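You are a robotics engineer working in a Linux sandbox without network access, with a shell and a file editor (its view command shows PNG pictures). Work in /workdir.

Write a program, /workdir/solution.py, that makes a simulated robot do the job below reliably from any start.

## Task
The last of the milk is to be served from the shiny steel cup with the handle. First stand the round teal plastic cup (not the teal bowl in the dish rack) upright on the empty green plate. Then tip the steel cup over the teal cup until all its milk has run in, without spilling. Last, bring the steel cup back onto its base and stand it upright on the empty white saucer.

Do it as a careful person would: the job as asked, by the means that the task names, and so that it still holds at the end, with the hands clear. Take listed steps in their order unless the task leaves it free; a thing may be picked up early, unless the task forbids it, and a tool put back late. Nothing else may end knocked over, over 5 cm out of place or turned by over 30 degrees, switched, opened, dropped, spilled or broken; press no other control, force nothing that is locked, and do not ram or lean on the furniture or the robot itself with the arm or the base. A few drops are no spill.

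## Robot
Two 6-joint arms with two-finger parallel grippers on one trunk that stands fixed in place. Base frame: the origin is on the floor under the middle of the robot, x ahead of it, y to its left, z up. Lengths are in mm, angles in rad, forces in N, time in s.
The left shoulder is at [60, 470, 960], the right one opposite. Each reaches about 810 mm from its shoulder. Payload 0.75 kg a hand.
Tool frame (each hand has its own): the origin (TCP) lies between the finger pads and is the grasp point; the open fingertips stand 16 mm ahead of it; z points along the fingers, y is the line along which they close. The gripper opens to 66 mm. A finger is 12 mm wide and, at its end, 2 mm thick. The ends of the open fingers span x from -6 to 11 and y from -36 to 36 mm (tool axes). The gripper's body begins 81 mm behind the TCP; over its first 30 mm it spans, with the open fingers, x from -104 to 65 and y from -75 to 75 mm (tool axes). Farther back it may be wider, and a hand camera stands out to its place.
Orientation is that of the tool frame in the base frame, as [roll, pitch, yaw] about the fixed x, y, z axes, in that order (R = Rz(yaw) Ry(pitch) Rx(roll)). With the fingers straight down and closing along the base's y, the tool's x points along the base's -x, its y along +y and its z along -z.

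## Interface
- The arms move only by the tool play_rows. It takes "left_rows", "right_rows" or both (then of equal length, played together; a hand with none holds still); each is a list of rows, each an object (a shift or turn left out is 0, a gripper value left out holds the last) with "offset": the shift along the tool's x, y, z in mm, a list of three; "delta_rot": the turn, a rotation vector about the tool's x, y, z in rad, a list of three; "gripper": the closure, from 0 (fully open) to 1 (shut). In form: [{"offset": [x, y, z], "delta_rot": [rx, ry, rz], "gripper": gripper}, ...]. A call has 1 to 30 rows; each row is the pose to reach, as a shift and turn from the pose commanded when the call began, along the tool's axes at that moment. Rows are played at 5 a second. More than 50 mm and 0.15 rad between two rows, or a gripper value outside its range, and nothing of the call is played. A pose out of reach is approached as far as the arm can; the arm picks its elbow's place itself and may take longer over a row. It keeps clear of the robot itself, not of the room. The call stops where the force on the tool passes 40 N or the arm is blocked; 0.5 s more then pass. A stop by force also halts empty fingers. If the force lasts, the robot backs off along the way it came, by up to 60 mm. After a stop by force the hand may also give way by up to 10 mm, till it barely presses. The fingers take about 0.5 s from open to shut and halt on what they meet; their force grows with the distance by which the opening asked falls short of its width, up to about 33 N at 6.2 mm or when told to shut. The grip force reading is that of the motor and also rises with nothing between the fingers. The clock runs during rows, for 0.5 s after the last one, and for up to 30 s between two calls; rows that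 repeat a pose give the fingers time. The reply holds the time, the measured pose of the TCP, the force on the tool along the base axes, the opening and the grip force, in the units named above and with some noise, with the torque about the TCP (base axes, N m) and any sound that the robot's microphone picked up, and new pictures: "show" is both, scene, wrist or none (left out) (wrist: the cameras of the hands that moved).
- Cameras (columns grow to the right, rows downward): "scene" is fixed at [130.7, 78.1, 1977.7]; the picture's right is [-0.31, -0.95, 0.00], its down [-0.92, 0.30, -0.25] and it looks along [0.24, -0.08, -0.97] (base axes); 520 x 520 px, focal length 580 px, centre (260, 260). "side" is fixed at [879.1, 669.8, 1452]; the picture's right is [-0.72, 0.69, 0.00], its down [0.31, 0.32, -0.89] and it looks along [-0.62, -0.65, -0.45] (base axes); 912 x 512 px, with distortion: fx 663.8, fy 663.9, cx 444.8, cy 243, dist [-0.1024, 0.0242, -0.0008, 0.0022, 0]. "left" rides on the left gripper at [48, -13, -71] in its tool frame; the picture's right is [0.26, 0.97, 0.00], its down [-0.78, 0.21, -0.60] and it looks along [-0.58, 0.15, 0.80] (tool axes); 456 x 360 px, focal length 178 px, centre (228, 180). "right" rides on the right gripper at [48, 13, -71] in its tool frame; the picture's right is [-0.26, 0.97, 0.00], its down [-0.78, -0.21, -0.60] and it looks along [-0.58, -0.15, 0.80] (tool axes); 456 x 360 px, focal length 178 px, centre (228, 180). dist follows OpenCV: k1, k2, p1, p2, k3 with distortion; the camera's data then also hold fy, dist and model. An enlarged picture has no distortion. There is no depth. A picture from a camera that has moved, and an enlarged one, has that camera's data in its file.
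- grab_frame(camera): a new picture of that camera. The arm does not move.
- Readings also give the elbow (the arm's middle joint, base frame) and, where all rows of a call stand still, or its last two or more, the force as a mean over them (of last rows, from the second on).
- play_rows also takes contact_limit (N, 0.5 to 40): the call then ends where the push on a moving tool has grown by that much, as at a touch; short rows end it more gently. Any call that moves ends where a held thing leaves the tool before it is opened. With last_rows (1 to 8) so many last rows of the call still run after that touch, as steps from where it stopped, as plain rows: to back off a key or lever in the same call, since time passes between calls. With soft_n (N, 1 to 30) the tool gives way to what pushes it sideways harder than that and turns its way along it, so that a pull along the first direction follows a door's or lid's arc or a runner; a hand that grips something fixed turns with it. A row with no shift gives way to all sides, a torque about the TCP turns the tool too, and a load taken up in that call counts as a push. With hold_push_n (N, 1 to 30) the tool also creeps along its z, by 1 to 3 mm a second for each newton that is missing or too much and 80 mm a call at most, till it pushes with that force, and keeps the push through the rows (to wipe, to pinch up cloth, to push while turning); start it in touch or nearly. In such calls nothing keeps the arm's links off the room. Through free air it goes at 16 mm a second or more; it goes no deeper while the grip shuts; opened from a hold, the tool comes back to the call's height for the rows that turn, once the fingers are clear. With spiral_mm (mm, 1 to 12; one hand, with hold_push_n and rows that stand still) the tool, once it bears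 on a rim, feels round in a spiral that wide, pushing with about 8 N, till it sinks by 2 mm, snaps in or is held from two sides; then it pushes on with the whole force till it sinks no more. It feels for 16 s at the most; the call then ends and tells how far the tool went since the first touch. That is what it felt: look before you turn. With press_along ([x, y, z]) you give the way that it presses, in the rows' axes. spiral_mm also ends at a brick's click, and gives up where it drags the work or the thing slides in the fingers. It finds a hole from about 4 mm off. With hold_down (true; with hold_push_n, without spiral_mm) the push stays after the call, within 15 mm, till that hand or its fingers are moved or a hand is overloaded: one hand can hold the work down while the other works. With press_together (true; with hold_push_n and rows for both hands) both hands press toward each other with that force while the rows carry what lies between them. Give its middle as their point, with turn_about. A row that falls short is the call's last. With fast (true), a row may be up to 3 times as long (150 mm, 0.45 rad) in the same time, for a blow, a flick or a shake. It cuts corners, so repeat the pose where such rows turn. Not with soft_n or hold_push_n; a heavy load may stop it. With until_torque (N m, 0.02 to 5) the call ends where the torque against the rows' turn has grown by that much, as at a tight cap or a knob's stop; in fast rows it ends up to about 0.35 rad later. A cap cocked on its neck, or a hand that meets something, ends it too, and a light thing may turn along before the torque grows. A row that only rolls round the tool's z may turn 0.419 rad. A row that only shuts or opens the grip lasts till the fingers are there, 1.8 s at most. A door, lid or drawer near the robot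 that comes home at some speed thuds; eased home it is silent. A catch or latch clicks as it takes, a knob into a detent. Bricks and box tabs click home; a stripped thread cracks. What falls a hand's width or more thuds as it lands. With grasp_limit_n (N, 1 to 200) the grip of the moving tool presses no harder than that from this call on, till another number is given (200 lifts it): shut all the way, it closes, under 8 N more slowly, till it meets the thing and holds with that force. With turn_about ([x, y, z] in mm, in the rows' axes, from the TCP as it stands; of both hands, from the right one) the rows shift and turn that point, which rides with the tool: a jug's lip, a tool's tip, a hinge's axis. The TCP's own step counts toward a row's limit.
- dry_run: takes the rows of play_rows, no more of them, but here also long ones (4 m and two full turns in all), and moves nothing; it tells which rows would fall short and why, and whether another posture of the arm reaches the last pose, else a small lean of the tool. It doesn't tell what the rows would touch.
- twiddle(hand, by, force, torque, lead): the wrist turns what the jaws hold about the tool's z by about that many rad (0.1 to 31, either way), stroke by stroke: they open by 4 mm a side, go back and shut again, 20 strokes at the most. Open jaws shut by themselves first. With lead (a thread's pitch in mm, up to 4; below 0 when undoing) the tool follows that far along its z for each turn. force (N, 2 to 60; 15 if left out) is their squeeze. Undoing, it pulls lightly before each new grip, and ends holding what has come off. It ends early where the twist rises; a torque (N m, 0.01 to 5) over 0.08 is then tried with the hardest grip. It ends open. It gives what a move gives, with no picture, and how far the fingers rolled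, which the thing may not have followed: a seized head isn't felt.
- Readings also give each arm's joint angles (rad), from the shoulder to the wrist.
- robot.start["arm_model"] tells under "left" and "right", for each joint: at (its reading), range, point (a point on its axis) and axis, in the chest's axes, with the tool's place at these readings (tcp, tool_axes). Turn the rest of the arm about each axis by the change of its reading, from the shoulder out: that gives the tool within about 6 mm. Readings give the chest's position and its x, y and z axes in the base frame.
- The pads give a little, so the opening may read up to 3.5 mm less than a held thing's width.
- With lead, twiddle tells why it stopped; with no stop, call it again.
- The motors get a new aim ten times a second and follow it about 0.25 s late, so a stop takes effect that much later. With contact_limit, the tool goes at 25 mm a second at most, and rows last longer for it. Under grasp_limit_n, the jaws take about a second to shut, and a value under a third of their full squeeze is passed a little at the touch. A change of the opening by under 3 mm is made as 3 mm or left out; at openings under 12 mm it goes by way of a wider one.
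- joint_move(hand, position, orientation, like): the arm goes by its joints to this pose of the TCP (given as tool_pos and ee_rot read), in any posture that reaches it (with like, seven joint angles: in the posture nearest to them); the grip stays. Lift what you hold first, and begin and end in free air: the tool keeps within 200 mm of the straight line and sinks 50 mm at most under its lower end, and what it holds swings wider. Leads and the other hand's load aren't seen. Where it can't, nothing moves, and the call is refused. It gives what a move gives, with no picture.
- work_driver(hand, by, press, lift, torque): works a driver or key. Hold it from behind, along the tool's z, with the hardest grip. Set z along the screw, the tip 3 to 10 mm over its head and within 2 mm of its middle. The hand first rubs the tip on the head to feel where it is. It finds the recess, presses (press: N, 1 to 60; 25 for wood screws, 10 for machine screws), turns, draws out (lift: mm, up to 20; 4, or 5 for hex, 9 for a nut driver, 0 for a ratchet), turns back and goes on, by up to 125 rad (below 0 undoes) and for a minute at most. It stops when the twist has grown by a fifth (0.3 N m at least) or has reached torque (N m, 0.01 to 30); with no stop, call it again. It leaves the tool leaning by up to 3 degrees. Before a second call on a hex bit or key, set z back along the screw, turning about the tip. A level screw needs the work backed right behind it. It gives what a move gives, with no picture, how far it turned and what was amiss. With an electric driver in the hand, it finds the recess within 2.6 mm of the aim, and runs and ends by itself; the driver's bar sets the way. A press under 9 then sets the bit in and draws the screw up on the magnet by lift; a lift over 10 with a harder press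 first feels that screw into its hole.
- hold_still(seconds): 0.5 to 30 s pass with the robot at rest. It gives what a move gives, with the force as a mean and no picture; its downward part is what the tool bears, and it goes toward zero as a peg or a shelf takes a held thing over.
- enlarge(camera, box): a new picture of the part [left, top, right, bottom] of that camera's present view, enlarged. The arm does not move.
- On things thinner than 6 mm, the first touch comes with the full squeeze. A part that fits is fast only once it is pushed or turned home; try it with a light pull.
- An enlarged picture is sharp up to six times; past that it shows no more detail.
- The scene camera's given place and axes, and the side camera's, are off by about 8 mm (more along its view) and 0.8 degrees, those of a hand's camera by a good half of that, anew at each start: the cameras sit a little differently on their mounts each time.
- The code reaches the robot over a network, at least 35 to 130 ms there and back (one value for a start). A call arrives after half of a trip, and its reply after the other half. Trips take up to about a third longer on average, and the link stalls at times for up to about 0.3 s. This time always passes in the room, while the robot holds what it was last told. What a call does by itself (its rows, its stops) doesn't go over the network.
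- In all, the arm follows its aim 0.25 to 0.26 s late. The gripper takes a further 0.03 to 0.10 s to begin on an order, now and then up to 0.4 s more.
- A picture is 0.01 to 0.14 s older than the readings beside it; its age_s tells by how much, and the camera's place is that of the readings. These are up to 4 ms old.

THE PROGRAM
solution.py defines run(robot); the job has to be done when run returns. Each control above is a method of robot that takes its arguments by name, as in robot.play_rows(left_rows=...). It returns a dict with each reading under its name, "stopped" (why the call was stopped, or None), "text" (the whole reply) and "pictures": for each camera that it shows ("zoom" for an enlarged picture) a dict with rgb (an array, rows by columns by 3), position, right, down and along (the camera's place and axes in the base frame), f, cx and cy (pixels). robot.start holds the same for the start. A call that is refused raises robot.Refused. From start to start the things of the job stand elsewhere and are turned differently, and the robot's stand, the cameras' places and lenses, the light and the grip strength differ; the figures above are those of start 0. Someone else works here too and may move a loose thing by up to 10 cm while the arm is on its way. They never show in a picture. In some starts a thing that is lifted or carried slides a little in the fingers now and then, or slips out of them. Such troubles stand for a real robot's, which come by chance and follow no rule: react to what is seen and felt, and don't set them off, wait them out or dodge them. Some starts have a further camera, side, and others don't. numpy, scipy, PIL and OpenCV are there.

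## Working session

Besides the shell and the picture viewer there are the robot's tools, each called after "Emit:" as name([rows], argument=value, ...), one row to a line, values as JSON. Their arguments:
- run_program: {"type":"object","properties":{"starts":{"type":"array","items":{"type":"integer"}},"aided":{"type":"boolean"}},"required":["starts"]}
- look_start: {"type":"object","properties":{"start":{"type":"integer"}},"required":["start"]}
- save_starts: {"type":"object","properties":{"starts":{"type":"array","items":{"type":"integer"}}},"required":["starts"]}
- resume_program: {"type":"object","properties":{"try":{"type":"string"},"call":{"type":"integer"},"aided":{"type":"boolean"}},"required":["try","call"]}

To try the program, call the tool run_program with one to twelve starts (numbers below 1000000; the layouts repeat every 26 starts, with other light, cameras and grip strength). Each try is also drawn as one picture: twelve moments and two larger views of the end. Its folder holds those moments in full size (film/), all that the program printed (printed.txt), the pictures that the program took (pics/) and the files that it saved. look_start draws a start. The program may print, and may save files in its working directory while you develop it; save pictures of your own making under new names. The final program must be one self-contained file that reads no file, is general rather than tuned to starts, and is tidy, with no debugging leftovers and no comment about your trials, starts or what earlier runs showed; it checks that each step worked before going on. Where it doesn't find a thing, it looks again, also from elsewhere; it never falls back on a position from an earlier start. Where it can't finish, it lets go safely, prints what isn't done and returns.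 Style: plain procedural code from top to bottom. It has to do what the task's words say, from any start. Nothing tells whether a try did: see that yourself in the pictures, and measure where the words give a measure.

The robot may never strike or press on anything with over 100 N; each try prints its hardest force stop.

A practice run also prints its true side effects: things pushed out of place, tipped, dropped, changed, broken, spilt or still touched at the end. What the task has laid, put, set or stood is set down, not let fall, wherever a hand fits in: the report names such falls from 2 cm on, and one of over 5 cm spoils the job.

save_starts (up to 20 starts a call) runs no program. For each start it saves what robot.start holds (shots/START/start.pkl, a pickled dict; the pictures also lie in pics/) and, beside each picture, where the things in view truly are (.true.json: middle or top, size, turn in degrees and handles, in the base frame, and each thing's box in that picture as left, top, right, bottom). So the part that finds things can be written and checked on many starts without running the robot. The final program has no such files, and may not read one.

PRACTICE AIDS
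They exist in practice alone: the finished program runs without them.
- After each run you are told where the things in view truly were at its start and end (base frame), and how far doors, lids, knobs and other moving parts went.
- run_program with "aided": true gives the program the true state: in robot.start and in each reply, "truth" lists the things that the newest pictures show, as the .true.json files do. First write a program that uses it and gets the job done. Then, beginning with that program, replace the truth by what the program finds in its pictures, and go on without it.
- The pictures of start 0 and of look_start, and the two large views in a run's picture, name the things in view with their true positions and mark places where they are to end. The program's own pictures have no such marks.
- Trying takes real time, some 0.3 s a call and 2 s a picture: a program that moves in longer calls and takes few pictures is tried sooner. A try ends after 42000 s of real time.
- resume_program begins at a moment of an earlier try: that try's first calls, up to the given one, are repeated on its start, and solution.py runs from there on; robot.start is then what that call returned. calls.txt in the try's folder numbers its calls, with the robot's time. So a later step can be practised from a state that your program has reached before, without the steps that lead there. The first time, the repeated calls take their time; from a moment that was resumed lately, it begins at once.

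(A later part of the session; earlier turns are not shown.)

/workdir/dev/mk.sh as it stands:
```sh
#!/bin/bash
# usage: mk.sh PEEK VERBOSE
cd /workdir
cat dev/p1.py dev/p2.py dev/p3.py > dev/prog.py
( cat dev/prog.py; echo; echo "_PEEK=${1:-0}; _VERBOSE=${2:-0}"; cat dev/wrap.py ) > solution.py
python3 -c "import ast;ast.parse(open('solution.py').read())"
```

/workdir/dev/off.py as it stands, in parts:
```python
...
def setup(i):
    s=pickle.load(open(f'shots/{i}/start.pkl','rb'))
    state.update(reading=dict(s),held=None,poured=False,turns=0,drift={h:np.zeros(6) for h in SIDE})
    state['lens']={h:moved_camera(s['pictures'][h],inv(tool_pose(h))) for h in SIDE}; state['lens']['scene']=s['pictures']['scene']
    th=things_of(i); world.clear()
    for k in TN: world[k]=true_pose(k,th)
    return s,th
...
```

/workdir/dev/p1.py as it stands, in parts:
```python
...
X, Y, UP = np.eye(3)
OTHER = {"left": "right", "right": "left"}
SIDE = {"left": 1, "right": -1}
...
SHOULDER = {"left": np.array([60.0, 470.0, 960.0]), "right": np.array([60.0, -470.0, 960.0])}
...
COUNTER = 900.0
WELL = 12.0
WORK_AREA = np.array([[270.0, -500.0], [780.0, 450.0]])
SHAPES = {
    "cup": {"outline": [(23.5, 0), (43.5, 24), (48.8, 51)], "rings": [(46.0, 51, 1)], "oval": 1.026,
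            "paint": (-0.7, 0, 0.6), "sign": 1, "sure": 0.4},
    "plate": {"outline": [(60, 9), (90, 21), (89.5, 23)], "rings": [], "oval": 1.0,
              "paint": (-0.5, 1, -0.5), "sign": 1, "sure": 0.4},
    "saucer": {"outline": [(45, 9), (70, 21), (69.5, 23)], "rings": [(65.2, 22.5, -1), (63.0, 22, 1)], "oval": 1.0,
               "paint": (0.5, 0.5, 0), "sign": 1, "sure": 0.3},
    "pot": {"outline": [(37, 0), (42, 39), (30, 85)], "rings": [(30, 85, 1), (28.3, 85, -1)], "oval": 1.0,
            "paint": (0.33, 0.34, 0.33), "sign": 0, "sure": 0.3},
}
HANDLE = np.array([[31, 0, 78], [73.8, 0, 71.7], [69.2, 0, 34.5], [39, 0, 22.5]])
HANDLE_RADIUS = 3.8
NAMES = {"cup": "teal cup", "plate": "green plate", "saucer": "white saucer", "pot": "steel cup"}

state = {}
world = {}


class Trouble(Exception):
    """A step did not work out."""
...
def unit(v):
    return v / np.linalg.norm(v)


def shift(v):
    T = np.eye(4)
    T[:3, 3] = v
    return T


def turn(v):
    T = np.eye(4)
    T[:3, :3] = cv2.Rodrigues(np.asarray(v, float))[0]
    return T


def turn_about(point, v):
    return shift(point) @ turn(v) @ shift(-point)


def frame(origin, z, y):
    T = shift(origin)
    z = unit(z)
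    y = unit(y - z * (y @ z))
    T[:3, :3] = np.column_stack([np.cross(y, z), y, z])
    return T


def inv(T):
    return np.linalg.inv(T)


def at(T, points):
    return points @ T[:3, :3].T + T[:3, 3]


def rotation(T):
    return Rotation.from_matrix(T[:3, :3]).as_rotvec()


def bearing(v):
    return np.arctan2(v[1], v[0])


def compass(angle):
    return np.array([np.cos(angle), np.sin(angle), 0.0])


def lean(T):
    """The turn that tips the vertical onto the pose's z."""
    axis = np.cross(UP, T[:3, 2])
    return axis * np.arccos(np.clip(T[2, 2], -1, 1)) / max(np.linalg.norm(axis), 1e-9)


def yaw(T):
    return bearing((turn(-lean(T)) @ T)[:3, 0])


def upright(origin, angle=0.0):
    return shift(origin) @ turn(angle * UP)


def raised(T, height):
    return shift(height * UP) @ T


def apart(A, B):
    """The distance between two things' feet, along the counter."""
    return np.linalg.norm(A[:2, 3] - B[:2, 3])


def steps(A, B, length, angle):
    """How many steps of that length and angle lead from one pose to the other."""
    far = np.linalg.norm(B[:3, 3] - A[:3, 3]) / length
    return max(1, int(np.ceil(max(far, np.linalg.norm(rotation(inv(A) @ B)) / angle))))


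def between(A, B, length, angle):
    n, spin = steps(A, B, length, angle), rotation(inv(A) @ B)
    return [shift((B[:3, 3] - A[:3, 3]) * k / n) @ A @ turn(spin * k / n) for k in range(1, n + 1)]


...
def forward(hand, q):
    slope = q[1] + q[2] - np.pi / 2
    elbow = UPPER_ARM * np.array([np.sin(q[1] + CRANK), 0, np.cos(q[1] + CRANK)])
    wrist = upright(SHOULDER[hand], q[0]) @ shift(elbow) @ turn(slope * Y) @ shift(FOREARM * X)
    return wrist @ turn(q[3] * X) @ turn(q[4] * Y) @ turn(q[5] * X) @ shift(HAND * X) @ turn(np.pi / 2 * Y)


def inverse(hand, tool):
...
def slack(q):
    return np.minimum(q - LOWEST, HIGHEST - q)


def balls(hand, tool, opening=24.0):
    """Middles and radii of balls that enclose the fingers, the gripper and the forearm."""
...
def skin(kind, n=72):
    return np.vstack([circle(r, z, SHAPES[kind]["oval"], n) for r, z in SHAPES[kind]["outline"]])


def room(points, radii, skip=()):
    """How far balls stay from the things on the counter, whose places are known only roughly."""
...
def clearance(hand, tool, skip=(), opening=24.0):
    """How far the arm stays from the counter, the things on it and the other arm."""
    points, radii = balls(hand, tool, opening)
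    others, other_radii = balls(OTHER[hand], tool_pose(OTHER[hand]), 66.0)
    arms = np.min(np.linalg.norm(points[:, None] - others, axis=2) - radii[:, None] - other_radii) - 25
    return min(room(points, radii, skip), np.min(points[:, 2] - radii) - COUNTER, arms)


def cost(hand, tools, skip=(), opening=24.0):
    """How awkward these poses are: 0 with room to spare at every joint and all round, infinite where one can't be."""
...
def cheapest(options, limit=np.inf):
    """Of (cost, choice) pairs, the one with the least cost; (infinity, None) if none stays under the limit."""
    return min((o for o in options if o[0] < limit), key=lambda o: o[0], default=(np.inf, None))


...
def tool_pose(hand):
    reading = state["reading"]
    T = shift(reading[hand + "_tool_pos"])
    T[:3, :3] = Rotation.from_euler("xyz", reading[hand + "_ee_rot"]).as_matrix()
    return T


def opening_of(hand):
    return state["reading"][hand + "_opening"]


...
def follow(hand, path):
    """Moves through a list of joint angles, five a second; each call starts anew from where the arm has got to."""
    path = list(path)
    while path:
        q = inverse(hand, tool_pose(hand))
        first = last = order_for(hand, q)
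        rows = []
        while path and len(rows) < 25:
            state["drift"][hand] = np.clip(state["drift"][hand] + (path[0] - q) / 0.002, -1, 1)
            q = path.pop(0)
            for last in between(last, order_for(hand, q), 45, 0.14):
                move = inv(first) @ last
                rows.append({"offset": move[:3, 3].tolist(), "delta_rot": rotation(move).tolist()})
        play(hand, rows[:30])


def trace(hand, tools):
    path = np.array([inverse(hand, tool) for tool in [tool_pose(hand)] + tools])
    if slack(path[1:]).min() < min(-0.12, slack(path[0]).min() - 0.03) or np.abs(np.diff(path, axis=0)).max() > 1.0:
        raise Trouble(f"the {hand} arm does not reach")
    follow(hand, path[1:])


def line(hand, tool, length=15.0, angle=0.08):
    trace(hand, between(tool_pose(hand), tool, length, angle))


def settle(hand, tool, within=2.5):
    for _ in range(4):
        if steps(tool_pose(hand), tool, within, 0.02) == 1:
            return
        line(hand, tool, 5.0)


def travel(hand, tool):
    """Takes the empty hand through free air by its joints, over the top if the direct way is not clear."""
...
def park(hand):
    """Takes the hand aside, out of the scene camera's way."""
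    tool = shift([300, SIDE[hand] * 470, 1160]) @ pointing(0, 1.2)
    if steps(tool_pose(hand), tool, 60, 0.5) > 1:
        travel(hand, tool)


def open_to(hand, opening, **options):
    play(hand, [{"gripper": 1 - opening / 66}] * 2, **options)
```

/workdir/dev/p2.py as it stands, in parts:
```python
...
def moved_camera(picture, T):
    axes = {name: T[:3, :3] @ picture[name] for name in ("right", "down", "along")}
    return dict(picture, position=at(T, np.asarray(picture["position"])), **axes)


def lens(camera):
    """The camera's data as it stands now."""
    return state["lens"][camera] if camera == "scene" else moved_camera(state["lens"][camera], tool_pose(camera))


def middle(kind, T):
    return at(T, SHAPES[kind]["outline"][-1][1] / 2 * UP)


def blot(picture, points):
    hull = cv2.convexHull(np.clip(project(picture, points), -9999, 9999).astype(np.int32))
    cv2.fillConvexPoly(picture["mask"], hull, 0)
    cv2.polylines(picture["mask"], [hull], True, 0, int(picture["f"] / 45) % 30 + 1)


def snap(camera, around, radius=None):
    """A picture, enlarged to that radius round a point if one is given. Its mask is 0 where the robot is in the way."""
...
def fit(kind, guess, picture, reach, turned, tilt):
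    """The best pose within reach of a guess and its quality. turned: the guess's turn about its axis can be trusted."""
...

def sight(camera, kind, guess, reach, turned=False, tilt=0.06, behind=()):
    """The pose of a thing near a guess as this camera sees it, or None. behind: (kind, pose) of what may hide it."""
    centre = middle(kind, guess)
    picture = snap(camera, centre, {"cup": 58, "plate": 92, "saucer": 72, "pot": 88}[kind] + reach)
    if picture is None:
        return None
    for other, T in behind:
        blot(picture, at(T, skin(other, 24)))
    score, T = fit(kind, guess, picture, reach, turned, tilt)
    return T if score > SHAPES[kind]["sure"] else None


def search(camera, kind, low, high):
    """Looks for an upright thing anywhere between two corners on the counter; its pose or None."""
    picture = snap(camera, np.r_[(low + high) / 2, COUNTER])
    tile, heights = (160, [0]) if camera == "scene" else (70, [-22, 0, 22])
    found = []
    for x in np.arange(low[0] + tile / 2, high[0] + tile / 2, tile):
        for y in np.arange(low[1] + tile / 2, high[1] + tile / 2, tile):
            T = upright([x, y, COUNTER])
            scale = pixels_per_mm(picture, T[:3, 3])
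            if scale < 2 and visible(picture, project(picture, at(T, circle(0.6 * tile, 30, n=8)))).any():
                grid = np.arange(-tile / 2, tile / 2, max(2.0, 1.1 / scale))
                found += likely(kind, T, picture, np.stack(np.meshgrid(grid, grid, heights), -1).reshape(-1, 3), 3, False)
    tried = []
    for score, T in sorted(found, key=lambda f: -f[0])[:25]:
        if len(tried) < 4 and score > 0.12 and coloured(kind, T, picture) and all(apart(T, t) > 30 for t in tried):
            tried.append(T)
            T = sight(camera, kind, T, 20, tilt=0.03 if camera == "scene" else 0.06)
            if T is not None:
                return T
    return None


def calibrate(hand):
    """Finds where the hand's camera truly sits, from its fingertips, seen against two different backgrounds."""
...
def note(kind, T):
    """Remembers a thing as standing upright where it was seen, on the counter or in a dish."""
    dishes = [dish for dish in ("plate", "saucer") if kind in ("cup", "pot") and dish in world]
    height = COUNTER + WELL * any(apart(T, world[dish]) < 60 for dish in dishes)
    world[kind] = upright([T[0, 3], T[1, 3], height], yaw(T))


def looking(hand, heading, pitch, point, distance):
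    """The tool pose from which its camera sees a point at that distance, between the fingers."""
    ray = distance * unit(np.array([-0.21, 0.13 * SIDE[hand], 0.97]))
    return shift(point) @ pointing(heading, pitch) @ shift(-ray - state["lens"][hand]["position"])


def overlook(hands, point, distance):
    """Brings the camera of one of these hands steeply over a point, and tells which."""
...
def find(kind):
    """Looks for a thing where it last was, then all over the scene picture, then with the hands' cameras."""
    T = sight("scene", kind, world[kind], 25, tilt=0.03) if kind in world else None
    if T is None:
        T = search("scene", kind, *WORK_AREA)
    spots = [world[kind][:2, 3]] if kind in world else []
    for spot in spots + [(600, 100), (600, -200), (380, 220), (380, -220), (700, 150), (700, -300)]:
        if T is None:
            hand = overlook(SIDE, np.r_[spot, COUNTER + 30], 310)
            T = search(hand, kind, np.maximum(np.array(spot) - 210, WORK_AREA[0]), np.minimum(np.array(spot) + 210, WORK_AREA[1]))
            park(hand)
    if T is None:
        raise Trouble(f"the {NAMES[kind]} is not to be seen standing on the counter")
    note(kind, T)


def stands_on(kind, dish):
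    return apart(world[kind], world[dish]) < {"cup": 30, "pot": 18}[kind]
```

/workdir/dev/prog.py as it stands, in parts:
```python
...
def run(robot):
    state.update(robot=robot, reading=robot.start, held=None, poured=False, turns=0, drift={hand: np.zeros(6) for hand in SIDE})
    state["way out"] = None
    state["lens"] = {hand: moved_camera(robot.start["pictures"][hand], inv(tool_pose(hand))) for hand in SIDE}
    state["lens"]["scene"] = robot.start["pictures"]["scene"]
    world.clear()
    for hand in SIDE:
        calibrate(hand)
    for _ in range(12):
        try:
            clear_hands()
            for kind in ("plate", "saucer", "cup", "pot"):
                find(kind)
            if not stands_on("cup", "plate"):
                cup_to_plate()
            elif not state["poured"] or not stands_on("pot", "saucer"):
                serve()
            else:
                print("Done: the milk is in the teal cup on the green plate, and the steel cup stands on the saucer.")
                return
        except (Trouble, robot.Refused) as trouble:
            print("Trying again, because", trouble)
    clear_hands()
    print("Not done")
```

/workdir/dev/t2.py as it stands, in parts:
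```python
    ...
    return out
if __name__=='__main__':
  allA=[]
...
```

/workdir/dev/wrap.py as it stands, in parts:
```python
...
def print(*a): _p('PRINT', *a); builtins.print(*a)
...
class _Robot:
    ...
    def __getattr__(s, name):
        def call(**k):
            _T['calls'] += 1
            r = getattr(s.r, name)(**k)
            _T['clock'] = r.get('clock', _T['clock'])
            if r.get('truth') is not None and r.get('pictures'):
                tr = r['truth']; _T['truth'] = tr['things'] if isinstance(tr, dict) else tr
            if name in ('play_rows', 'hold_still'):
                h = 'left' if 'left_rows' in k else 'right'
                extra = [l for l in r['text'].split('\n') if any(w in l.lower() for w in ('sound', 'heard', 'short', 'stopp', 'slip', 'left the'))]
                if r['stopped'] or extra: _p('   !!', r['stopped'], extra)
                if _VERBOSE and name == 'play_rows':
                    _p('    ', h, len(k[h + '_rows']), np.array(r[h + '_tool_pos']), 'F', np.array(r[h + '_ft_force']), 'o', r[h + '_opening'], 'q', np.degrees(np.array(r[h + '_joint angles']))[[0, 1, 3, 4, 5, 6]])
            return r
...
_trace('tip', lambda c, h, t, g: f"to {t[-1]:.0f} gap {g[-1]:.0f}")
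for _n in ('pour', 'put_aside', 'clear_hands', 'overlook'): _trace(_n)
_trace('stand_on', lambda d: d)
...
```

```bash
cd /workdir && cat > dev/p3.py <<'EOF'

# ---------------------------------------------------------------- grasps and plans

def rim_grip(kind, around, slant, flip):
    """One finger inside the wall and one outside; slant leans the hand along the wall for a longer reach."""
    (low_r, low_z), (top_r, top_z) = SHAPES[kind]["outline"][-2:]
    out, along = compass(around), compass(around + np.pi / 2)
    down = unit((low_r - top_r) * out + (low_z - top_z) * UP)
    depth, a = 22 - 7 * abs(slant), abs(slant)
    back = 5.5 * np.cos(a) + (depth + 5.5 * np.sin(a)) * np.tan(a + 0.29)
    front = 5.5 * np.cos(a) + max(depth * np.tan(0.29 - a), 0)
    radius = (top_r + np.sqrt(max(top_r ** 2 - (back + front) ** 2 / 4, 0))) / 2 - 1
    tip = top_z * UP + radius * out + depth * down + np.sign(slant) * (back - front) / 2 * along
    grasp = frame(tip, np.cos(slant) * down + np.sin(slant) * along, flip * np.cross(down, along))
    return {"kind": kind, "grasp": grasp @ shift([-2.5, 0, -16]), "way": (depth + 22) * down, "opening": 30.0,
            "side": 0, "cost": 0.8 * slant ** 2}


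def handle_grip(side, swing=-0.1):
    """One finger through the handle, the other outside its upright bar. Side 1 has the pot to the hand's right."""
    fingers = np.cos(0.54) * compass(side * (swing - np.pi / 2)) - np.sin(0.54) * UP
    grasp = frame(np.array([72.4, 0, 52.3]), fingers, np.cross(HANDLE[1] - HANDLE[2], fingers))
    return {"kind": "pot", "grasp": grasp @ shift([-1.8, 0, -1.0]), "way": 40 * fingers, "opening": 22.0,
            "side": side, "cost": 4 * (swing + 0.1) ** 2}


def rim_grips(kind):
    slants = np.radians([0, 15, -15, 30, -30, 40, -40, 50, -50, 58, -58])
    grips = [rim_grip(kind, around, slant, flip)
             for around in np.radians(np.arange(0, 360, 15)) for slant in slants for flip in (1, -1)]
    return [grip for grip in grips if grip["grasp"][2, 0] < 0.3]


def handle_grips():
    return [handle_grip(side, swing) for side in (1, -1) for swing in (-0.36, -0.23, -0.1, 0.03, 0.16)]


def approach(grip, thing):
    """The tool's poses on its way in: for a close look, at the ready and in the grasp."""
    ready = thing @ shift(-grip["way"]) @ grip["grasp"]
    return [raised(ready @ shift(-15 * UP), 25), ready, thing @ grip["grasp"]]


def own(grip):
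    return ("pot", "handle") if grip["kind"] == "pot" else ("cup",)


def taking_cost(hand, grip, thing):
    tools = approach(grip, thing)
    if inverse(hand, tools[-1])[3] * grip["side"] < -0.8:
        return np.inf
    return grip["cost"] + cost(hand, tools, own(grip) if grip["side"] else (grip["kind"],), grip["opening"])


def ways_to_take(grips):
    """(cost, hand, grip) for those of the grips that an arm can take now, the cheapest first."""
    options = [(taking_cost(hand, grip, world[grip["kind"]]), hand, grip) for hand in SIDE for grip in grips]
    return sorted((o for o in options if o[0] < np.inf), key=lambda o: o[0])


def holding_cost(hand, grip, things):
    """The cost of holding the thing in these poses. By the handle, the forearm has to stay rolled to one side."""
    tools = [T @ grip["grasp"] for T in things]
    if any(inverse(hand, tool)[3] * grip["side"] < 0 for tool in tools):
        return np.inf
    return cost(hand, tools, own(grip), grip["opening"])


def best_stand(hand, grip, dish):
    """The cost and the pose of the thing when it is stood in a dish, turned as suits the arm."""
    thing, place, options = world[grip["kind"]], world[dish][:3, 3] + WELL * UP, []
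    straight = yaw(thing) - bearing(thing[:3, 3] - SHOULDER[hand]) + bearing(place - SHOULDER[hand])
    for swing in np.radians(np.arange(-180, 180, 12) if grip["side"] else np.arange(-84, 85, 12)):
        T = upright(place, straight + swing)
        options.append((holding_cost(hand, grip, [T, raised(T, 45)]) + (0.02 if grip["side"] else 0.2) * swing ** 2, T))
    return cheapest(options)


def tipped(grasp, cup, heading, tilt, gap):
    """The pot's pose with its lip a little past the cup's middle and its lowest point that gap above the cup's rim."""
    T = turn(-np.radians(tilt) * Y)
    T = turn((heading - bearing((T @ grasp)[:3, 2])) * UP) @ T
    place = cup + LIP_AHEAD * np.cross(UP, T[:3, 1]) - at(T, LIP)
    place[2] = cup[2] + SHAPES["cup"]["outline"][-1][1] + gap - at(T, skin("pot", 24))[:, 2].min()
    return shift(place) @ T


def pour_poses(grip, cup, heading):
    return [tipped(grip["grasp"], cup, heading, tilt, gap) for tilt, gap, _ in POUR[:2] + POUR[2::2]]


def best_pour(hand, grip):
    """The cost of pouring, and the heading of the hand for it."""
    cup = world["cup"][:3, 3]
    headings = bearing(cup - SHOULDER[hand]) + grip["side"] * np.radians(np.arange(16, 95, 8))
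    return cheapest((holding_cost(hand, grip, pour_poses(grip, cup, heading)), heading) for heading in headings)


def serving_costs():
    """For each hand and each side of the handle, the cost of what is left to do once the pot is held."""
    costs = {}
    for hand in SIDE:
        for side in (1, -1):
            stand = best_stand(hand, handle_grip(side), "saucer")[0]
            costs[hand, side] = stand if state["poured"] else best_pour(hand, handle_grip(side))[0] + min(stand, 6)
    return costs


def better_places(later):
    """Free poses for the pot, turned and maybe nearer, each with the cost of going on from there."""
    pot, plate, saucer = world["pot"], world["plate"][:3, 3], world["saucer"][:3, 3]
    here, options = np.r_[pot[:2, 3], COUNTER], []
    aims = [plate, (plate + saucer) / 2, np.array([480, 0, COUNTER])]
    for place in [here] + [here + far * compass(bearing(aim - here)) for aim in aims for far in (45, 90, 140, 220)]:
        if place[0] < 330 or room(place[None], 50, ("pot", "handle")) < 8:
            continue
        for swing in np.radians(np.arange(-168, 170, 12)):
            goal = upright(place, yaw(pot) + swing)
            if room(at(goal, HANDLE), HANDLE_RADIUS, ("pot", "handle")) < 8:
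                continue
            prices = []
            for (hand, side), rest in later.items():
                half_way = 8 - 3 * np.cos(yaw(goal) - bearing(place - SHOULDER[hand]) - 2.25 * side)
                prices.append(rest + min(taking_cost(hand, handle_grip(side), goal), half_way))
            options.append((min(prices) + 0.15 * swing ** 2 + apart(goal, pot) / 400, goal))
    return options


def turning_plan(later):
    """The cost, hand, grip and goal for moving the pot so that its handle can be taken well afterwards."""
    pot, goals, best = world["pot"], better_places(later), (np.inf, None)
    takes = ways_to_take(rim_grips("pot") + handle_grips())[:80]
    plans = [(first + rest, hand, grip, goal) for first, hand, grip in takes for rest, goal in goals]
    for bound, hand, grip, goal in sorted(plans, key=lambda plan: plan[0]):
        if bound >= best[0]:
            break
        if slack(inverse(hand, goal @ grip["grasp"])).min() > 0:
            way = [raised(T, LIFT) for T in [pot] + between(pot, goal, 100, 0.6)] + [goal]
            best = cheapest([best, (bound + holding_cost(hand, grip, way), (hand, grip, goal))])
    return best


# ---------------------------------------------------------------- taking, carrying and putting down

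def closer_look(hand, kind, thing, reach, turned, tilt):
    seen = sight(hand, kind, thing, reach, turned, tilt)
    if seen is None and not turned:
        seen = sight(hand, kind, thing, reach, True, tilt)
    if seen is None:
        raise Trouble(f"the {NAMES[kind]} is not where it was")
    if apart(seen, thing) > 50 or kind == "pot" and np.cos(yaw(seen) - yaw(thing)) < np.cos(0.35):
        note(kind, seen)
        raise Trouble(f"the {NAMES[kind]} does not stand as it did")
    return seen


def take(hand, grip):
    """Goes in by three looks, each nearer than the last, and closes the fingers."""
    kind, origin = grip["kind"], world[grip["kind"]]
    overlook([hand], middle(kind, origin), 250)
    seen = closer_look(hand, kind, origin, 45, False, 0.06)
    seen = upright(seen[:3, 3], yaw(seen))
    skew = turn((yaw(origin) - yaw(seen)) * UP if kind == "cup" else 0 * UP)
    travel(hand, approach(grip, seen @ skew)[0])
    seen = closer_look(hand, kind, seen, 22, True, 0.06)
    open_to(hand, grip["opening"])
    state["retreat"] = (hand, -0.3 * seen[:3, :3] @ skew[:3, :3] @ grip["way"])
    line(hand, approach(grip, seen @ skew)[1], 10)
    settle(hand, approach(grip, seen @ skew)[1], 4)
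    thing = closer_look(hand, kind, seen, 10, True, 0.02) @ skew
    ready, tool = approach(grip, thing)[1:]
    settle(hand, ready)
    state["retreat"] = (hand, -thing[:3, :3] @ grip["way"])
    line(hand, shift(0.3 * state["retreat"][1]) @ tool, 7)
    line(hand, tool, 4)
    settle(hand, tool, 3.5)
    open_to(hand, 0, grasp_limit_n=14 if kind == "cup" else 200)
    tool = tool_pose(hand)
    thing = turn_about(tool[:3, 3], -lean(thing)) @ thing
    state["held"] = dict(grip, hand=hand, grasp=inv(thing) @ tool, origin=thing, level=thing[2, 3] - origin[2, 3])
    state["retreat"] = None
    check_hold()


def holding():
    held = state["held"]
    return opening_of(held["hand"]) > (4.5 if held["side"] else 0.8)


def check_hold():
    if not holding():
        raise Trouble(f"the {NAMES[state['held']['kind']]} is not in the fingers")


def held_pose():
    held = state["held"]
    return tool_pose(held["hand"]) @ inv(held["grasp"])


def carry(goal):
    """Takes what is held to a pose, as low over the counter as the things on it allow."""
    held, start = state["held"], held_pose()
    hand, grasp, level = held["hand"], held["grasp"], held["level"]
    body = np.vstack([skin("pot", 12), HANDLE]) if held["kind"] == "pot" else skin("cup", 12)
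    options = []
    for height in LIFT + np.array([0, 15, 35, 60, 90]):
        first, last = (raised(T, max(COUNTER + level + height - T[2, 3], 0)) for T in (start, goal))
        first = upright(first[:3, 3], yaw(first))
        for early in (0.5, 0.8, 0.2):
            midway = upright((first[:3, 3] + last[:3, 3]) / 2, yaw(first)) @ turn(early * rotation(inv(first) @ last))
            way = [first] + between(first, midway, 14, 0.07) + between(midway, last, 14, 0.07)
            joints = np.array([inverse(hand, T @ grasp) for T in way])
            if slack(joints).min() > -0.08 and np.abs(np.diff(joints, axis=0)).max() < 0.6:
                true_way = [raised(T, -level) for T in way[::2]]
                free = min(min(room(at(T, body), 0, own(held)), clearance(hand, T @ grasp, own(held))) for T in true_way)
                options.append((height / 100 + max(15 - free, 0) + abs(early - 0.5), way))
    way = cheapest(options, 12)[1]
    if way is None:
        raise Trouble(f"there is no clear way for the {NAMES[held['kind']]}")
    line(hand, way[0] @ grasp, 6)
    settle(hand, way[0] @ grasp, 5)
    check_hold()
    trace(hand, [T @ grasp for T in way[1:] + between(way[-1], goal, 8, 0.05)])
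    settle(hand, goal @ grasp, 4)
    check_hold()


def back_off():
    """Draws the hand back the way it came, and opens it."""
    (hand, way), state["retreat"] = state["retreat"], None
    start = tool_pose(hand)
    out = shift(1.15 * way) @ start
    clear = shift(20 * unit(SHOULDER[hand] - out[:3, 3]) + 45 * UP) @ out
    trace(hand, between(start, out, 7, 0.1) + between(out, clear, 15, 0.1))
    open_to(hand, 66)


def let_go():
    held = state["held"]
    state["retreat"], state["held"] = (held["hand"], -held_pose()[:3, :3] @ held["way"]), None
    open_to(held["hand"], held["opening"] + 2)
    back_off()


def put_down(spot):
    """Lowers what is held till the arm no longer sinks, so that it stands before the fingers open."""
    held = state["held"]
    hand, bottom = held["hand"], spot[2, 3] - (1 if held["kind"] == "cup" else 14)
    line(hand, raised(spot, 4) @ held["grasp"], 4)
    short = 0.0
    for _ in range(14):
        before = held_pose()[2, 3]
        if short > 5.5 or before < bottom:
            break
        line(hand, shift(-3 * UP) @ tool_pose(hand), 3)
        short = max(short + 2.3 - (before - held_pose()[2, 3]), 0)
    note(held["kind"], held_pose())
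    let_go()


def move_to(spot):
    carry(raised(spot, LIFT))
    put_down(spot)


# ---------------------------------------------------------------- one hand's camera guides the other hand

def post_watch(things, point, away=np.zeros(3)):
    """Brings the free hand's camera to where it will see the held thing in these poses; if it can, not along away."""
    held = state["held"]
    eye, options = OTHER[held["hand"]], []
    points, radii = map(np.concatenate, zip(*(balls(held["hand"], T @ held["grasp"]) for T in things)))
    for heading in bearing(point - SHOULDER[eye]) + np.radians(np.arange(-75, 76, 15)):
        for pitch, distance in ((0.7, 280), (0.9, 280), (1.1, 280), (0.7, 340), (0.9, 340), (0.6, 420), (0.8, 420)):
            tool = looking(eye, heading, pitch, point, distance)
            mine, my_radii = balls(eye, tool, 66.0)
            if np.min(np.linalg.norm(mine[:, None] - points, axis=2) - my_radii[:, None] - radii) < 50:
                continue
            ray = unit(at(tool, state["lens"][eye]["position"]) - point)
            aside = np.linalg.norm(np.cross(points - point, ray), axis=1) - radii
            hidden = np.sum(np.maximum(1 - aside[(points - point) @ ray > 30] / 70, 0) ** 2) / len(things)
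            price = hidden + distance / 200 + abs(pitch - 0.85) + max(compass(heading) @ away, 0)
            options.append((price + cost(eye, [tool], opening=66.0), tool))
    tool = cheapest(options)[1]
    if tool is None:
        raise Trouble("the free hand finds no place to watch from")
    travel(eye, tool)
    state["watch"] = None


def guide(base, place):
    """Sees how the held thing lies to its base, which the holding arm takes to be at place.

    Corrects the grasp for how the thing has turned in the fingers, and returns the corrected place.
    """
    held, thing, known = state["held"], held_pose(), state["watch"]
    eye, kind = OTHER[held["hand"]], held["kind"]
    guess = raised(thing, -held["level"]) if known is None else standing(known) @ shift(-place) @ thing
    seen = sight(eye, kind, guess, 45 if known is None else 20, kind == "pot", 0.12)
    if seen is None:
        raise Trouble(f"the {NAMES[kind]} is not seen in the hand")
    if known is None:
        known = state["watch"] = sight(eye, base, world[base], 55, behind=(kind, seen))
    elif not still_there(eye, base, known, (kind, seen)):
        known = None
    if known is None:
        raise Trouble(f"the {NAMES[base]} is not where it was")
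    relative, tool = inv(standing(known)) @ seen, tool_pose(held["hand"])
    if kind == "cup":
        relative = relative @ turn((yaw(thing) - yaw(relative)) * UP)
    thing = turn_about(tool[:3, 3], rotation(relative @ inv(thing))) @ thing
    held["grasp"] = inv(thing) @ tool
    return thing[:3, 3] - relative[:3, 3]


def stand_on(dish):
    """Stands what is held in the middle of a dish, and checks that it stays there."""
    held = state["held"]
    hand, kind = held["hand"], held["kind"]
    park(OTHER[hand])
    spot = best_stand(hand, held, dish)[1]
    if spot is None:
        raise Trouble(f"the {hand} arm does not reach the {NAMES[dish]}")
    place = world[dish][:3, 3] + held["level"] * UP
    carry(upright(place + 48 * UP, yaw(spot)))
    post_watch([spot, raised(spot, 40)], spot[:3, 3] + 40 * UP)
    for _ in range(5):
        place = guide(dish, place)
        spot = upright(place + WELL * UP, yaw(spot))
        if steps(held_pose(), raised(spot, 15), 5, 0.06) == 1 and apart(held_pose(), spot) < 3.5:
            break
        across = raised(spot, max(held_pose()[2, 3] - spot[2, 3] - 12, 15))
        trace(hand, [T @ held["grasp"] for T in between(held_pose(), across, 6, 0.04) + between(across, raised(spot, 15), 6, 1)])
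        settle(hand, raised(spot, 15) @ held["grasp"])
    put_down(spot)
    guess = standing(state["watch"]) @ upright(WELL * UP, yaw(spot))
    seen = sight(OTHER[hand], kind, guess, 25, kind == "pot")
    if seen is None or seen[:3, 2] @ guess[:3, 2] < np.cos(0.2):
        raise Trouble(f"the {NAMES[kind]} is not seen upright on the {NAMES[dish]}")


# ---------------------------------------------------------------- the job

def tip(cup, heading, start, end, rows):
    """Goes evenly from one (tilt, gap) over the cup to another."""
    held = state["held"]
    stages = np.linspace(start, end, rows + 1)[1:]
    trace(held["hand"], [tipped(held["grasp"], cup, heading, *stage) @ held["grasp"] for stage in stages])
    check_hold()


def pour():
    """Tips the pot slowly and low over the cup, so that the milk does not splash, till well past where it is empty."""
    held = state["held"]
    hand, heading = held["hand"], best_pour(held["hand"], held)[1]
    if heading is None:
        raise Trouble(f"the {hand} arm does not reach the teal cup")
    poses = pour_poses(held, world["cup"][:3, 3], heading)
    cup = world["cup"][:3, 3] + held["level"] * UP
    carry(raised(poses[0], held["level"]))
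    post_watch(poses, world["cup"][:3, 3] + 80 * UP, np.cross(UP, poses[2][:3, 1]))
    cup = guide("cup", cup)
    try:
        for start, end in zip(POUR, POUR[1:]):
            tip(cup, heading, start[:2], end[:2], end[2])
            cup = guide("cup", cup)
            if not 60 < end[0] < 115:
                settle(hand, tipped(held["grasp"], cup, heading, *end[:2]) @ held["grasp"], 3)
        state["reading"] = state["robot"].hold_still(seconds=4)
        emptied = tilt_of(held_pose()) > 115
    finally:
        if holding():
            tilt = tilt_of(held_pose())
            tip(cup, heading, (tilt, 12), (tilt, 30), 4)
            tip(cup, heading, (tilt, 30), (0, 34), int(tilt / 4) + 1)
    if not emptied:
        raise Trouble("the steel cup was not tipped far enough")
    state["poured"] = True


def cup_to_plate():
    takes = ways_to_take(rim_grips("cup"))[:40]
    choice = cheapest((price + best_stand(hand, grip, "plate")[0], (hand, grip)) for price, hand, grip in takes)[1]
    if choice is None:
        raise Trouble("neither arm reaches both the teal cup and the green plate")
    take(*choice)
    stand_on("plate")


def serve():
    """Takes the pot by its handle, pours if that is still to do and stands it on the saucer; or first turns it round."""
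    later = serving_costs()
    takes = ways_to_take(handle_grips())
    price, choice = cheapest((first + later[hand, grip["side"]], (hand, grip)) for first, hand, grip in takes)
    if price > min(later.values()) + 1.5:
        turning_price, turning = turning_plan(later)
        if turning_price + 1.5 + state["turns"] < price:
            hand, grip, goal = turning
            take(hand, grip)
            move_to(raised(goal, state["held"]["level"]))
            state["turns"] += 1
            return
    if choice is None:
        raise Trouble("neither arm can take the steel cup and do the rest with it")
    take(*choice)
    if not state["poured"]:
        pour()
    stand_on("saucer")


def clear_hands():
    """Puts back what is still held and takes both hands away from the things."""
    if state["held"] and holding():
        park(OTHER[state["held"]["hand"]])
        move_to(state["held"]["origin"])
    if state["held"]:
        let_go()
    if state["retreat"]:
        back_off()
    for hand in SIDE:
        park(hand)


def run(robot):
    state.update(robot=robot, reading=robot.start, held=None, retreat=None, watch=None, poured=False, turns=0)
    state["drift"] = {hand: np.zeros(6) for hand in SIDE}
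    state["lens"] = {hand: moved_camera(robot.start["pictures"][hand], inv(tool_pose(hand))) for hand in SIDE}
    state["lens"]["scene"] = robot.start["pictures"]["scene"]
    world.clear()
    for hand in SIDE:
        calibrate(hand)
    for _ in range(9):
        try:
            clear_hands()
            for kind in ("plate", "saucer", "cup", "pot"):
                find(kind)
            if not stands_on("cup", "plate"):
                cup_to_plate()
            elif not state["poured"] or not stands_on("pot", "saucer"):
                serve()
            else:
                print("Done: the milk is in the teal cup on the green plate, and the steel cup stands on the saucer.")
                return
        except (Trouble, robot.Refused) as trouble:
            print("Trying again, because", trouble)
    clear_hands()
    print("Not done")
EOF
python3 - <<'EOF'
def sub(f,a,b):
    s=open(f).read(); assert s.count(a)==1,(f,a,s.count(a)); open(f,'w').write(s.replace(a,b))
p1,p2,p3='/workdir/dev/p1.py','/workdir/dev/p2.py','/workdir/dev/p3.py'
sub(p1,'WELL = 12.0','WELL = 10.0')
sub(p1,'''
state = {}
''','''
# Pouring. Stages: the pot's tilt (degrees), its gap over the cup's rim, and the rows that it takes to get there.
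LIFT = 25.0
LIP, LIP_AHEAD = np.array([-29.0, 0, 85]), 9.0
POUR = [(0, 34, 0), (42, 24, 18), (56, 9, 10), (66, 7, 35), (76, 7, 48), (86, 7, 48), (98, 8, 28), (112, 8, 22), (126, 9, 12)]

state = {}
''')
sub(p1,'''def yaw(T):''','''def tilt_of(T):
    return np.degrees(np.linalg.norm(lean(T)))


def standing(T):
    """The pose without its turn about its own axis."""
    return shift(T[:3, 3]) @ turn(lean(T))


def yaw(T):''')
s=open(p2).read()
a=s.index('def sight('); b=s.index('def search(')
s=s[:a]+'''def portrait(camera, kind, T, margin, behind):
    """An enlarged picture of a thing. behind: None, or the kind and pose of another thing that hides part of it."""
    picture = snap(camera, middle(kind, T), SHAPES[kind]["size"] + margin)
    if picture is not None and behind is not None:
        blot(picture, at(behind[1], skin(behind[0], 24)))
    return picture


def sight(camera, kind, guess, reach, turned=False, tilt=0.06, behind=None):
    """The pose of a thing near a guess as this camera sees it, or None."""
    picture = portrait(camera, kind, guess, reach, behind)
    score, T = (0, None) if picture is None else fit(kind, guess, picture, reach, turned, tilt)
    return T if score > SHAPES[kind]["sure"] else None


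def still_there(camera, kind, T, behind):
    picture = portrait(camera, kind, T, 6, behind)
    return picture is not None and fit(kind, T, picture, 4, True, 0.02)[0] > 0.6 * SHAPES[kind]["sure"]


'''+s[b:]
open(p2,'w').write(s)
sub(p1,'"paint": (-0.7, 0, 0.6), "sign": 1, "sure": 0.4}','"paint": (-0.7, 0, 0.6), "sign": 1, "sure": 0.4, "size": 58}')
sub(p1,'"paint": (-0.5, 1, -0.5), "sign": 1, "sure": 0.4}','"paint": (-0.5, 1, -0.5), "sign": 1, "sure": 0.4, "size": 92}')
sub(p1,'"sign": 1, "sure": 0.3}','"sign": 1, "sure": 0.3, "size": 72}')
sub(p1,'"sign": 0, "sure": 0.3}','"sign": 0, "sure": 0.3, "size": 88}')
sub(p2,'''        T = search("scene", kind, *WORK_AREA)
''','''        T = search("scene", kind, *WORK_AREA)
    if T is not None:
        ray = middle(kind, T) - lens("scene")["position"]
        T = shift(ray * (COUNTER + WELL / 2 - T[2, 3]) / ray[2]) @ T
''')
EOF
cat > dev/sim.py <<'EOF'
# kinematic stand-in: perfect arm, perfect sight
from off import *
import prog,builtins,traceback
np.set_printoptions(precision=1,suppress=True,linewidth=200)
class Sim:
    class Refused(Exception): pass
    def __init__(s,i,move=None):
        s.start,th=setup(i); s.true=dict(world); s.read=dict(s.start); s.held=None; s.t=0; s.near={}; s.maxtilt=0; s.ev=[]; s.minq=np.full(6,9.)
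        s.jug=[np.array(t['centre']) for t in th if t['name']=='milk jug']
        if not s.jug:
            c=[t for t in th if t['name']=='wiping cloth']; s.jug=[np.array([657,c[0]['centre'][1]-10,960])] if c else []
        if move: 
            for k,d in move.items(): s.true[k]=shift(d)@s.true[k]
    def pose(s,h):
        T=shift(s.read[h+'_tool_pos']); T[:3,:3]=Rotation.from_euler('xyz',s.read[h+'_ee_rot']).as_matrix(); return T
    def hold_still(s,seconds): s.t+=seconds; return dict(s.read)
    def play_rows(s,**k):
        h='left' if 'left_rows' in k else 'right'; T0=s.pose(h); s.t+=0.2*len(k[h+'_rows'])+0.6
        for r in k[h+'_rows']:
            T=T0@shift(r.get('offset',[0,0,0]))@turn(r.get('delta_rot',[0,0,0]))
            if s.held and s.held[0]==h:
                kind=s.held[1]; P_=T@inv(s.held[2]); floor=900+9*any(apart(P_,s.true[d])<60 for d in ('plate','saucer'))
                if P_[2,3]<floor: T=raised(T,floor-P_[2,3]); P_=T@inv(s.held[2])
                s.true[kind]=P_; s.maxtilt=max(s.maxtilt,tilt_of(P_))
            s.read[h+'_tool_pos']=T[:3,3].copy(); s.read[h+'_ee_rot']=Rotation.from_matrix(T[:3,:3]).as_euler('xyz')
            q=inverse(h,T); s.minq=np.minimum(s.minq,slack(q))
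            pts,rad=balls(h,T,s.read[h+'_opening'])
            for j in s.jug:
                for dx,R in ((23,43),(-45,8),(-64,8)):
                    out=np.linalg.norm(pts[:,:2]-(j[:2]+[dx,0]),axis=1)-R; over=pts[:,2]-1020
                    s.near['jug']=min(s.near.get('jug',999),np.min(np.hypot(np.maximum(out,0),np.maximum(over,0))-rad))
            o,orad=balls(OTHER[h],s.pose(OTHER[h]),66)
            s.near['arm']=min(s.near.get('arm',999),np.min(np.linalg.norm(pts[:,None]-o,axis=2)-rad[:,None]-orad))
            s.near['top']=min(s.near.get('top',999),np.min(pts[:,2]-rad)-900)
            if 'gripper' in r:
                op=66*(1-r['gripper'])
                if op<1 and not s.held:
                    kind=min(('cup','pot'),key=lambda k:apart(s.true[k],T)); g=inv(s.true[kind])@T; s.held=(h,kind,g)
                    op=9.4 if g[0,3]>60 else 3.5; s.ev.append(f"{h[0]}:{kind}{'H' if op>5 else ''}")
                elif op<1: op=s.read[h+'_opening']
                elif s.held and s.held[0]==h: s.held=None
                s.read[h+'_opening']=op
        return dict(s.read,stopped=None)
S=[None]
prog.order_for=lambda hand,q: forward(hand,q)
prog.calibrate=lambda h: None
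prog.sight=lambda cam,kind,*a,**k: S[0].true[kind].copy()
prog.search=lambda cam,kind,*a: S[0].true[kind].copy()
prog.still_there=lambda *a: True
if hasattr(prog,'milk_in_cup'): prog.milk_in_cup=lambda *a: True
def go(i,move=None):
    S[0]=s=Sim(i,move); prog.print=lambda *a: s.ev.append('['+' '.join(map(str,a)).replace('Trying again, because ','')[:50]+']') if not str(a[0]).startswith('Done') else s.ev.append('DONE')
    t=time.time()
    try: prog.run(s)
    except Exception as e: s.ev.append('CRASH '+traceback.format_exc()[-300:])
    ev=[e for k,e in enumerate(s.ev) if not k or e!=s.ev[k-1] or e[0]!='[']
    return s,f"{i:2d} {s.t:.0f}s cpu {time.time()-t:.0f} tilt {s.maxtilt:.0f} near {[int(v) for v in s.near.values()]} slack {np.round(s.minq,2).min():.2f}@{np.argmin(s.minq)} "+' '.join(ev)
if __name__=='__main__':
    for i in eval(sys.argv[1]): print(go(i)[1],flush=True)
EOF
dev/mk.sh 1 1; export OMP_NUM_THREADS=1; (timeout 560 python3 dev/sim.py "range(0,26,2)" > /tmp/a.txt 2>&1 & timeout 560 python3 dev/sim.py "range(1,26,2)" > /tmp/b.txt 2>&1; wait); cat /tmp/a.txt /tmp/b.txt | sort -n
```

```text
 0 206s cpu 3 tilt 126 near [120, 43, 26] slack 0.16@4 r:cup l:pot l:potH DONE
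 1 204s cpu 3 tilt 126 near [149, 37, 28] slack 0.18@4 r:cup l:pot l:potH DONE
 2 195s cpu 3 tilt 126 near [146, 66, 28] slack -0.01@4 r:cup l:pot r:potH DONE
 3 207s cpu 3 tilt 126 near [79, 26] slack 0.03@4 r:cup r:pot r:potH DONE
 4 177s cpu 2 tilt 126 near [144, 87, 26] slack 0.00@4 r:cup r:potH DONE
 5 198s cpu 3 tilt 126 near [104, 54, 26] slack 0.16@4 r:cup l:pot l:potH DONE
 6 167s cpu 2 tilt 126 near [91, 29] slack 0.02@4 r:cup l:potH DONE
 7 210s cpu 3 tilt 126 near [79, 26] slack 0.05@4 r:cup r:pot r:potH DONE
 8 216s cpu 3 tilt 126 near [94, 28] slack 0.05@4 r:cup r:pot r:potH DONE
 9 177s cpu 2 tilt 126 near [64, 26] slack 0.05@4 r:cup r:potH DONE
10 174s cpu 2 tilt 126 near [94, 26] slack -0.11@4 r:cup r:potH DONE
11 178s cpu 2 tilt 126 near [141, 96, 26] slack -0.06@4 r:cup l:potH DONE
12 165s cpu 2 tilt 126 near [174, 93, 26] slack -0.04@2 r:cup r:potH DONE
13 201s cpu 3 tilt 126 near [72, 26] slack -0.10@4 r:cup l:pot l:potH DONE
14 169s cpu 2 tilt 126 near [57, 26] slack -0.04@4 r:cup l:potH DONE
15 177s cpu 2 tilt 126 near [102, 28] slack -0.05@4 r:cup l:potH DONE
16 210s cpu 3 tilt 126 near [130, 26] slack 0.05@4 r:cup r:pot r:potH DONE
17 178s cpu 2 tilt 126 near [177, 98, 26] slack 0.00@4 r:cup r:potH DONE
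18 185s cpu 2 tilt 126 near [81, 26] slack -0.11@4 r:cup l:potH DONE
19 176s cpu 2 tilt 126 near [52, 26] slack -0.05@2 r:cup r:potH DONE
20 171s cpu 2 tilt 126 near [103, 26] slack -0.03@4 r:cup l:potH DONE
21 212s cpu 3 tilt 126 near [72, 26] slack -0.00@4 r:cup r:pot r:potH DONE
22 193s cpu 3 tilt 126 near [94, 97, 28] slack 0.14@2 r:cup l:pot l:potH DONE
23 171s cpu 2 tilt 126 near [166, 68, 26] slack 0.15@2 r:cup r:potH DONE
24 199s cpu 3 tilt 126 near [74, 69, 29] slack 0.00@4 r:cup l:pot l:potH DONE
25 177s cpu 2 tilt 126 near [69, 28] slack -0.04@4 r:cup r:potH DONE
```

```bash
cd /workdir && sed -i "s/_trace('tip'.*/_trace('tip', lambda c, h, a, b, n: f'to {b}')/; s/for _n in ('pour', 'put_aside', 'clear_hands', 'overlook')/for _n in ('pour', 'clear_hands', 'overlook')/" dev/wrap.py && dev/mk.sh 1 1
```

```text
(no output)
```

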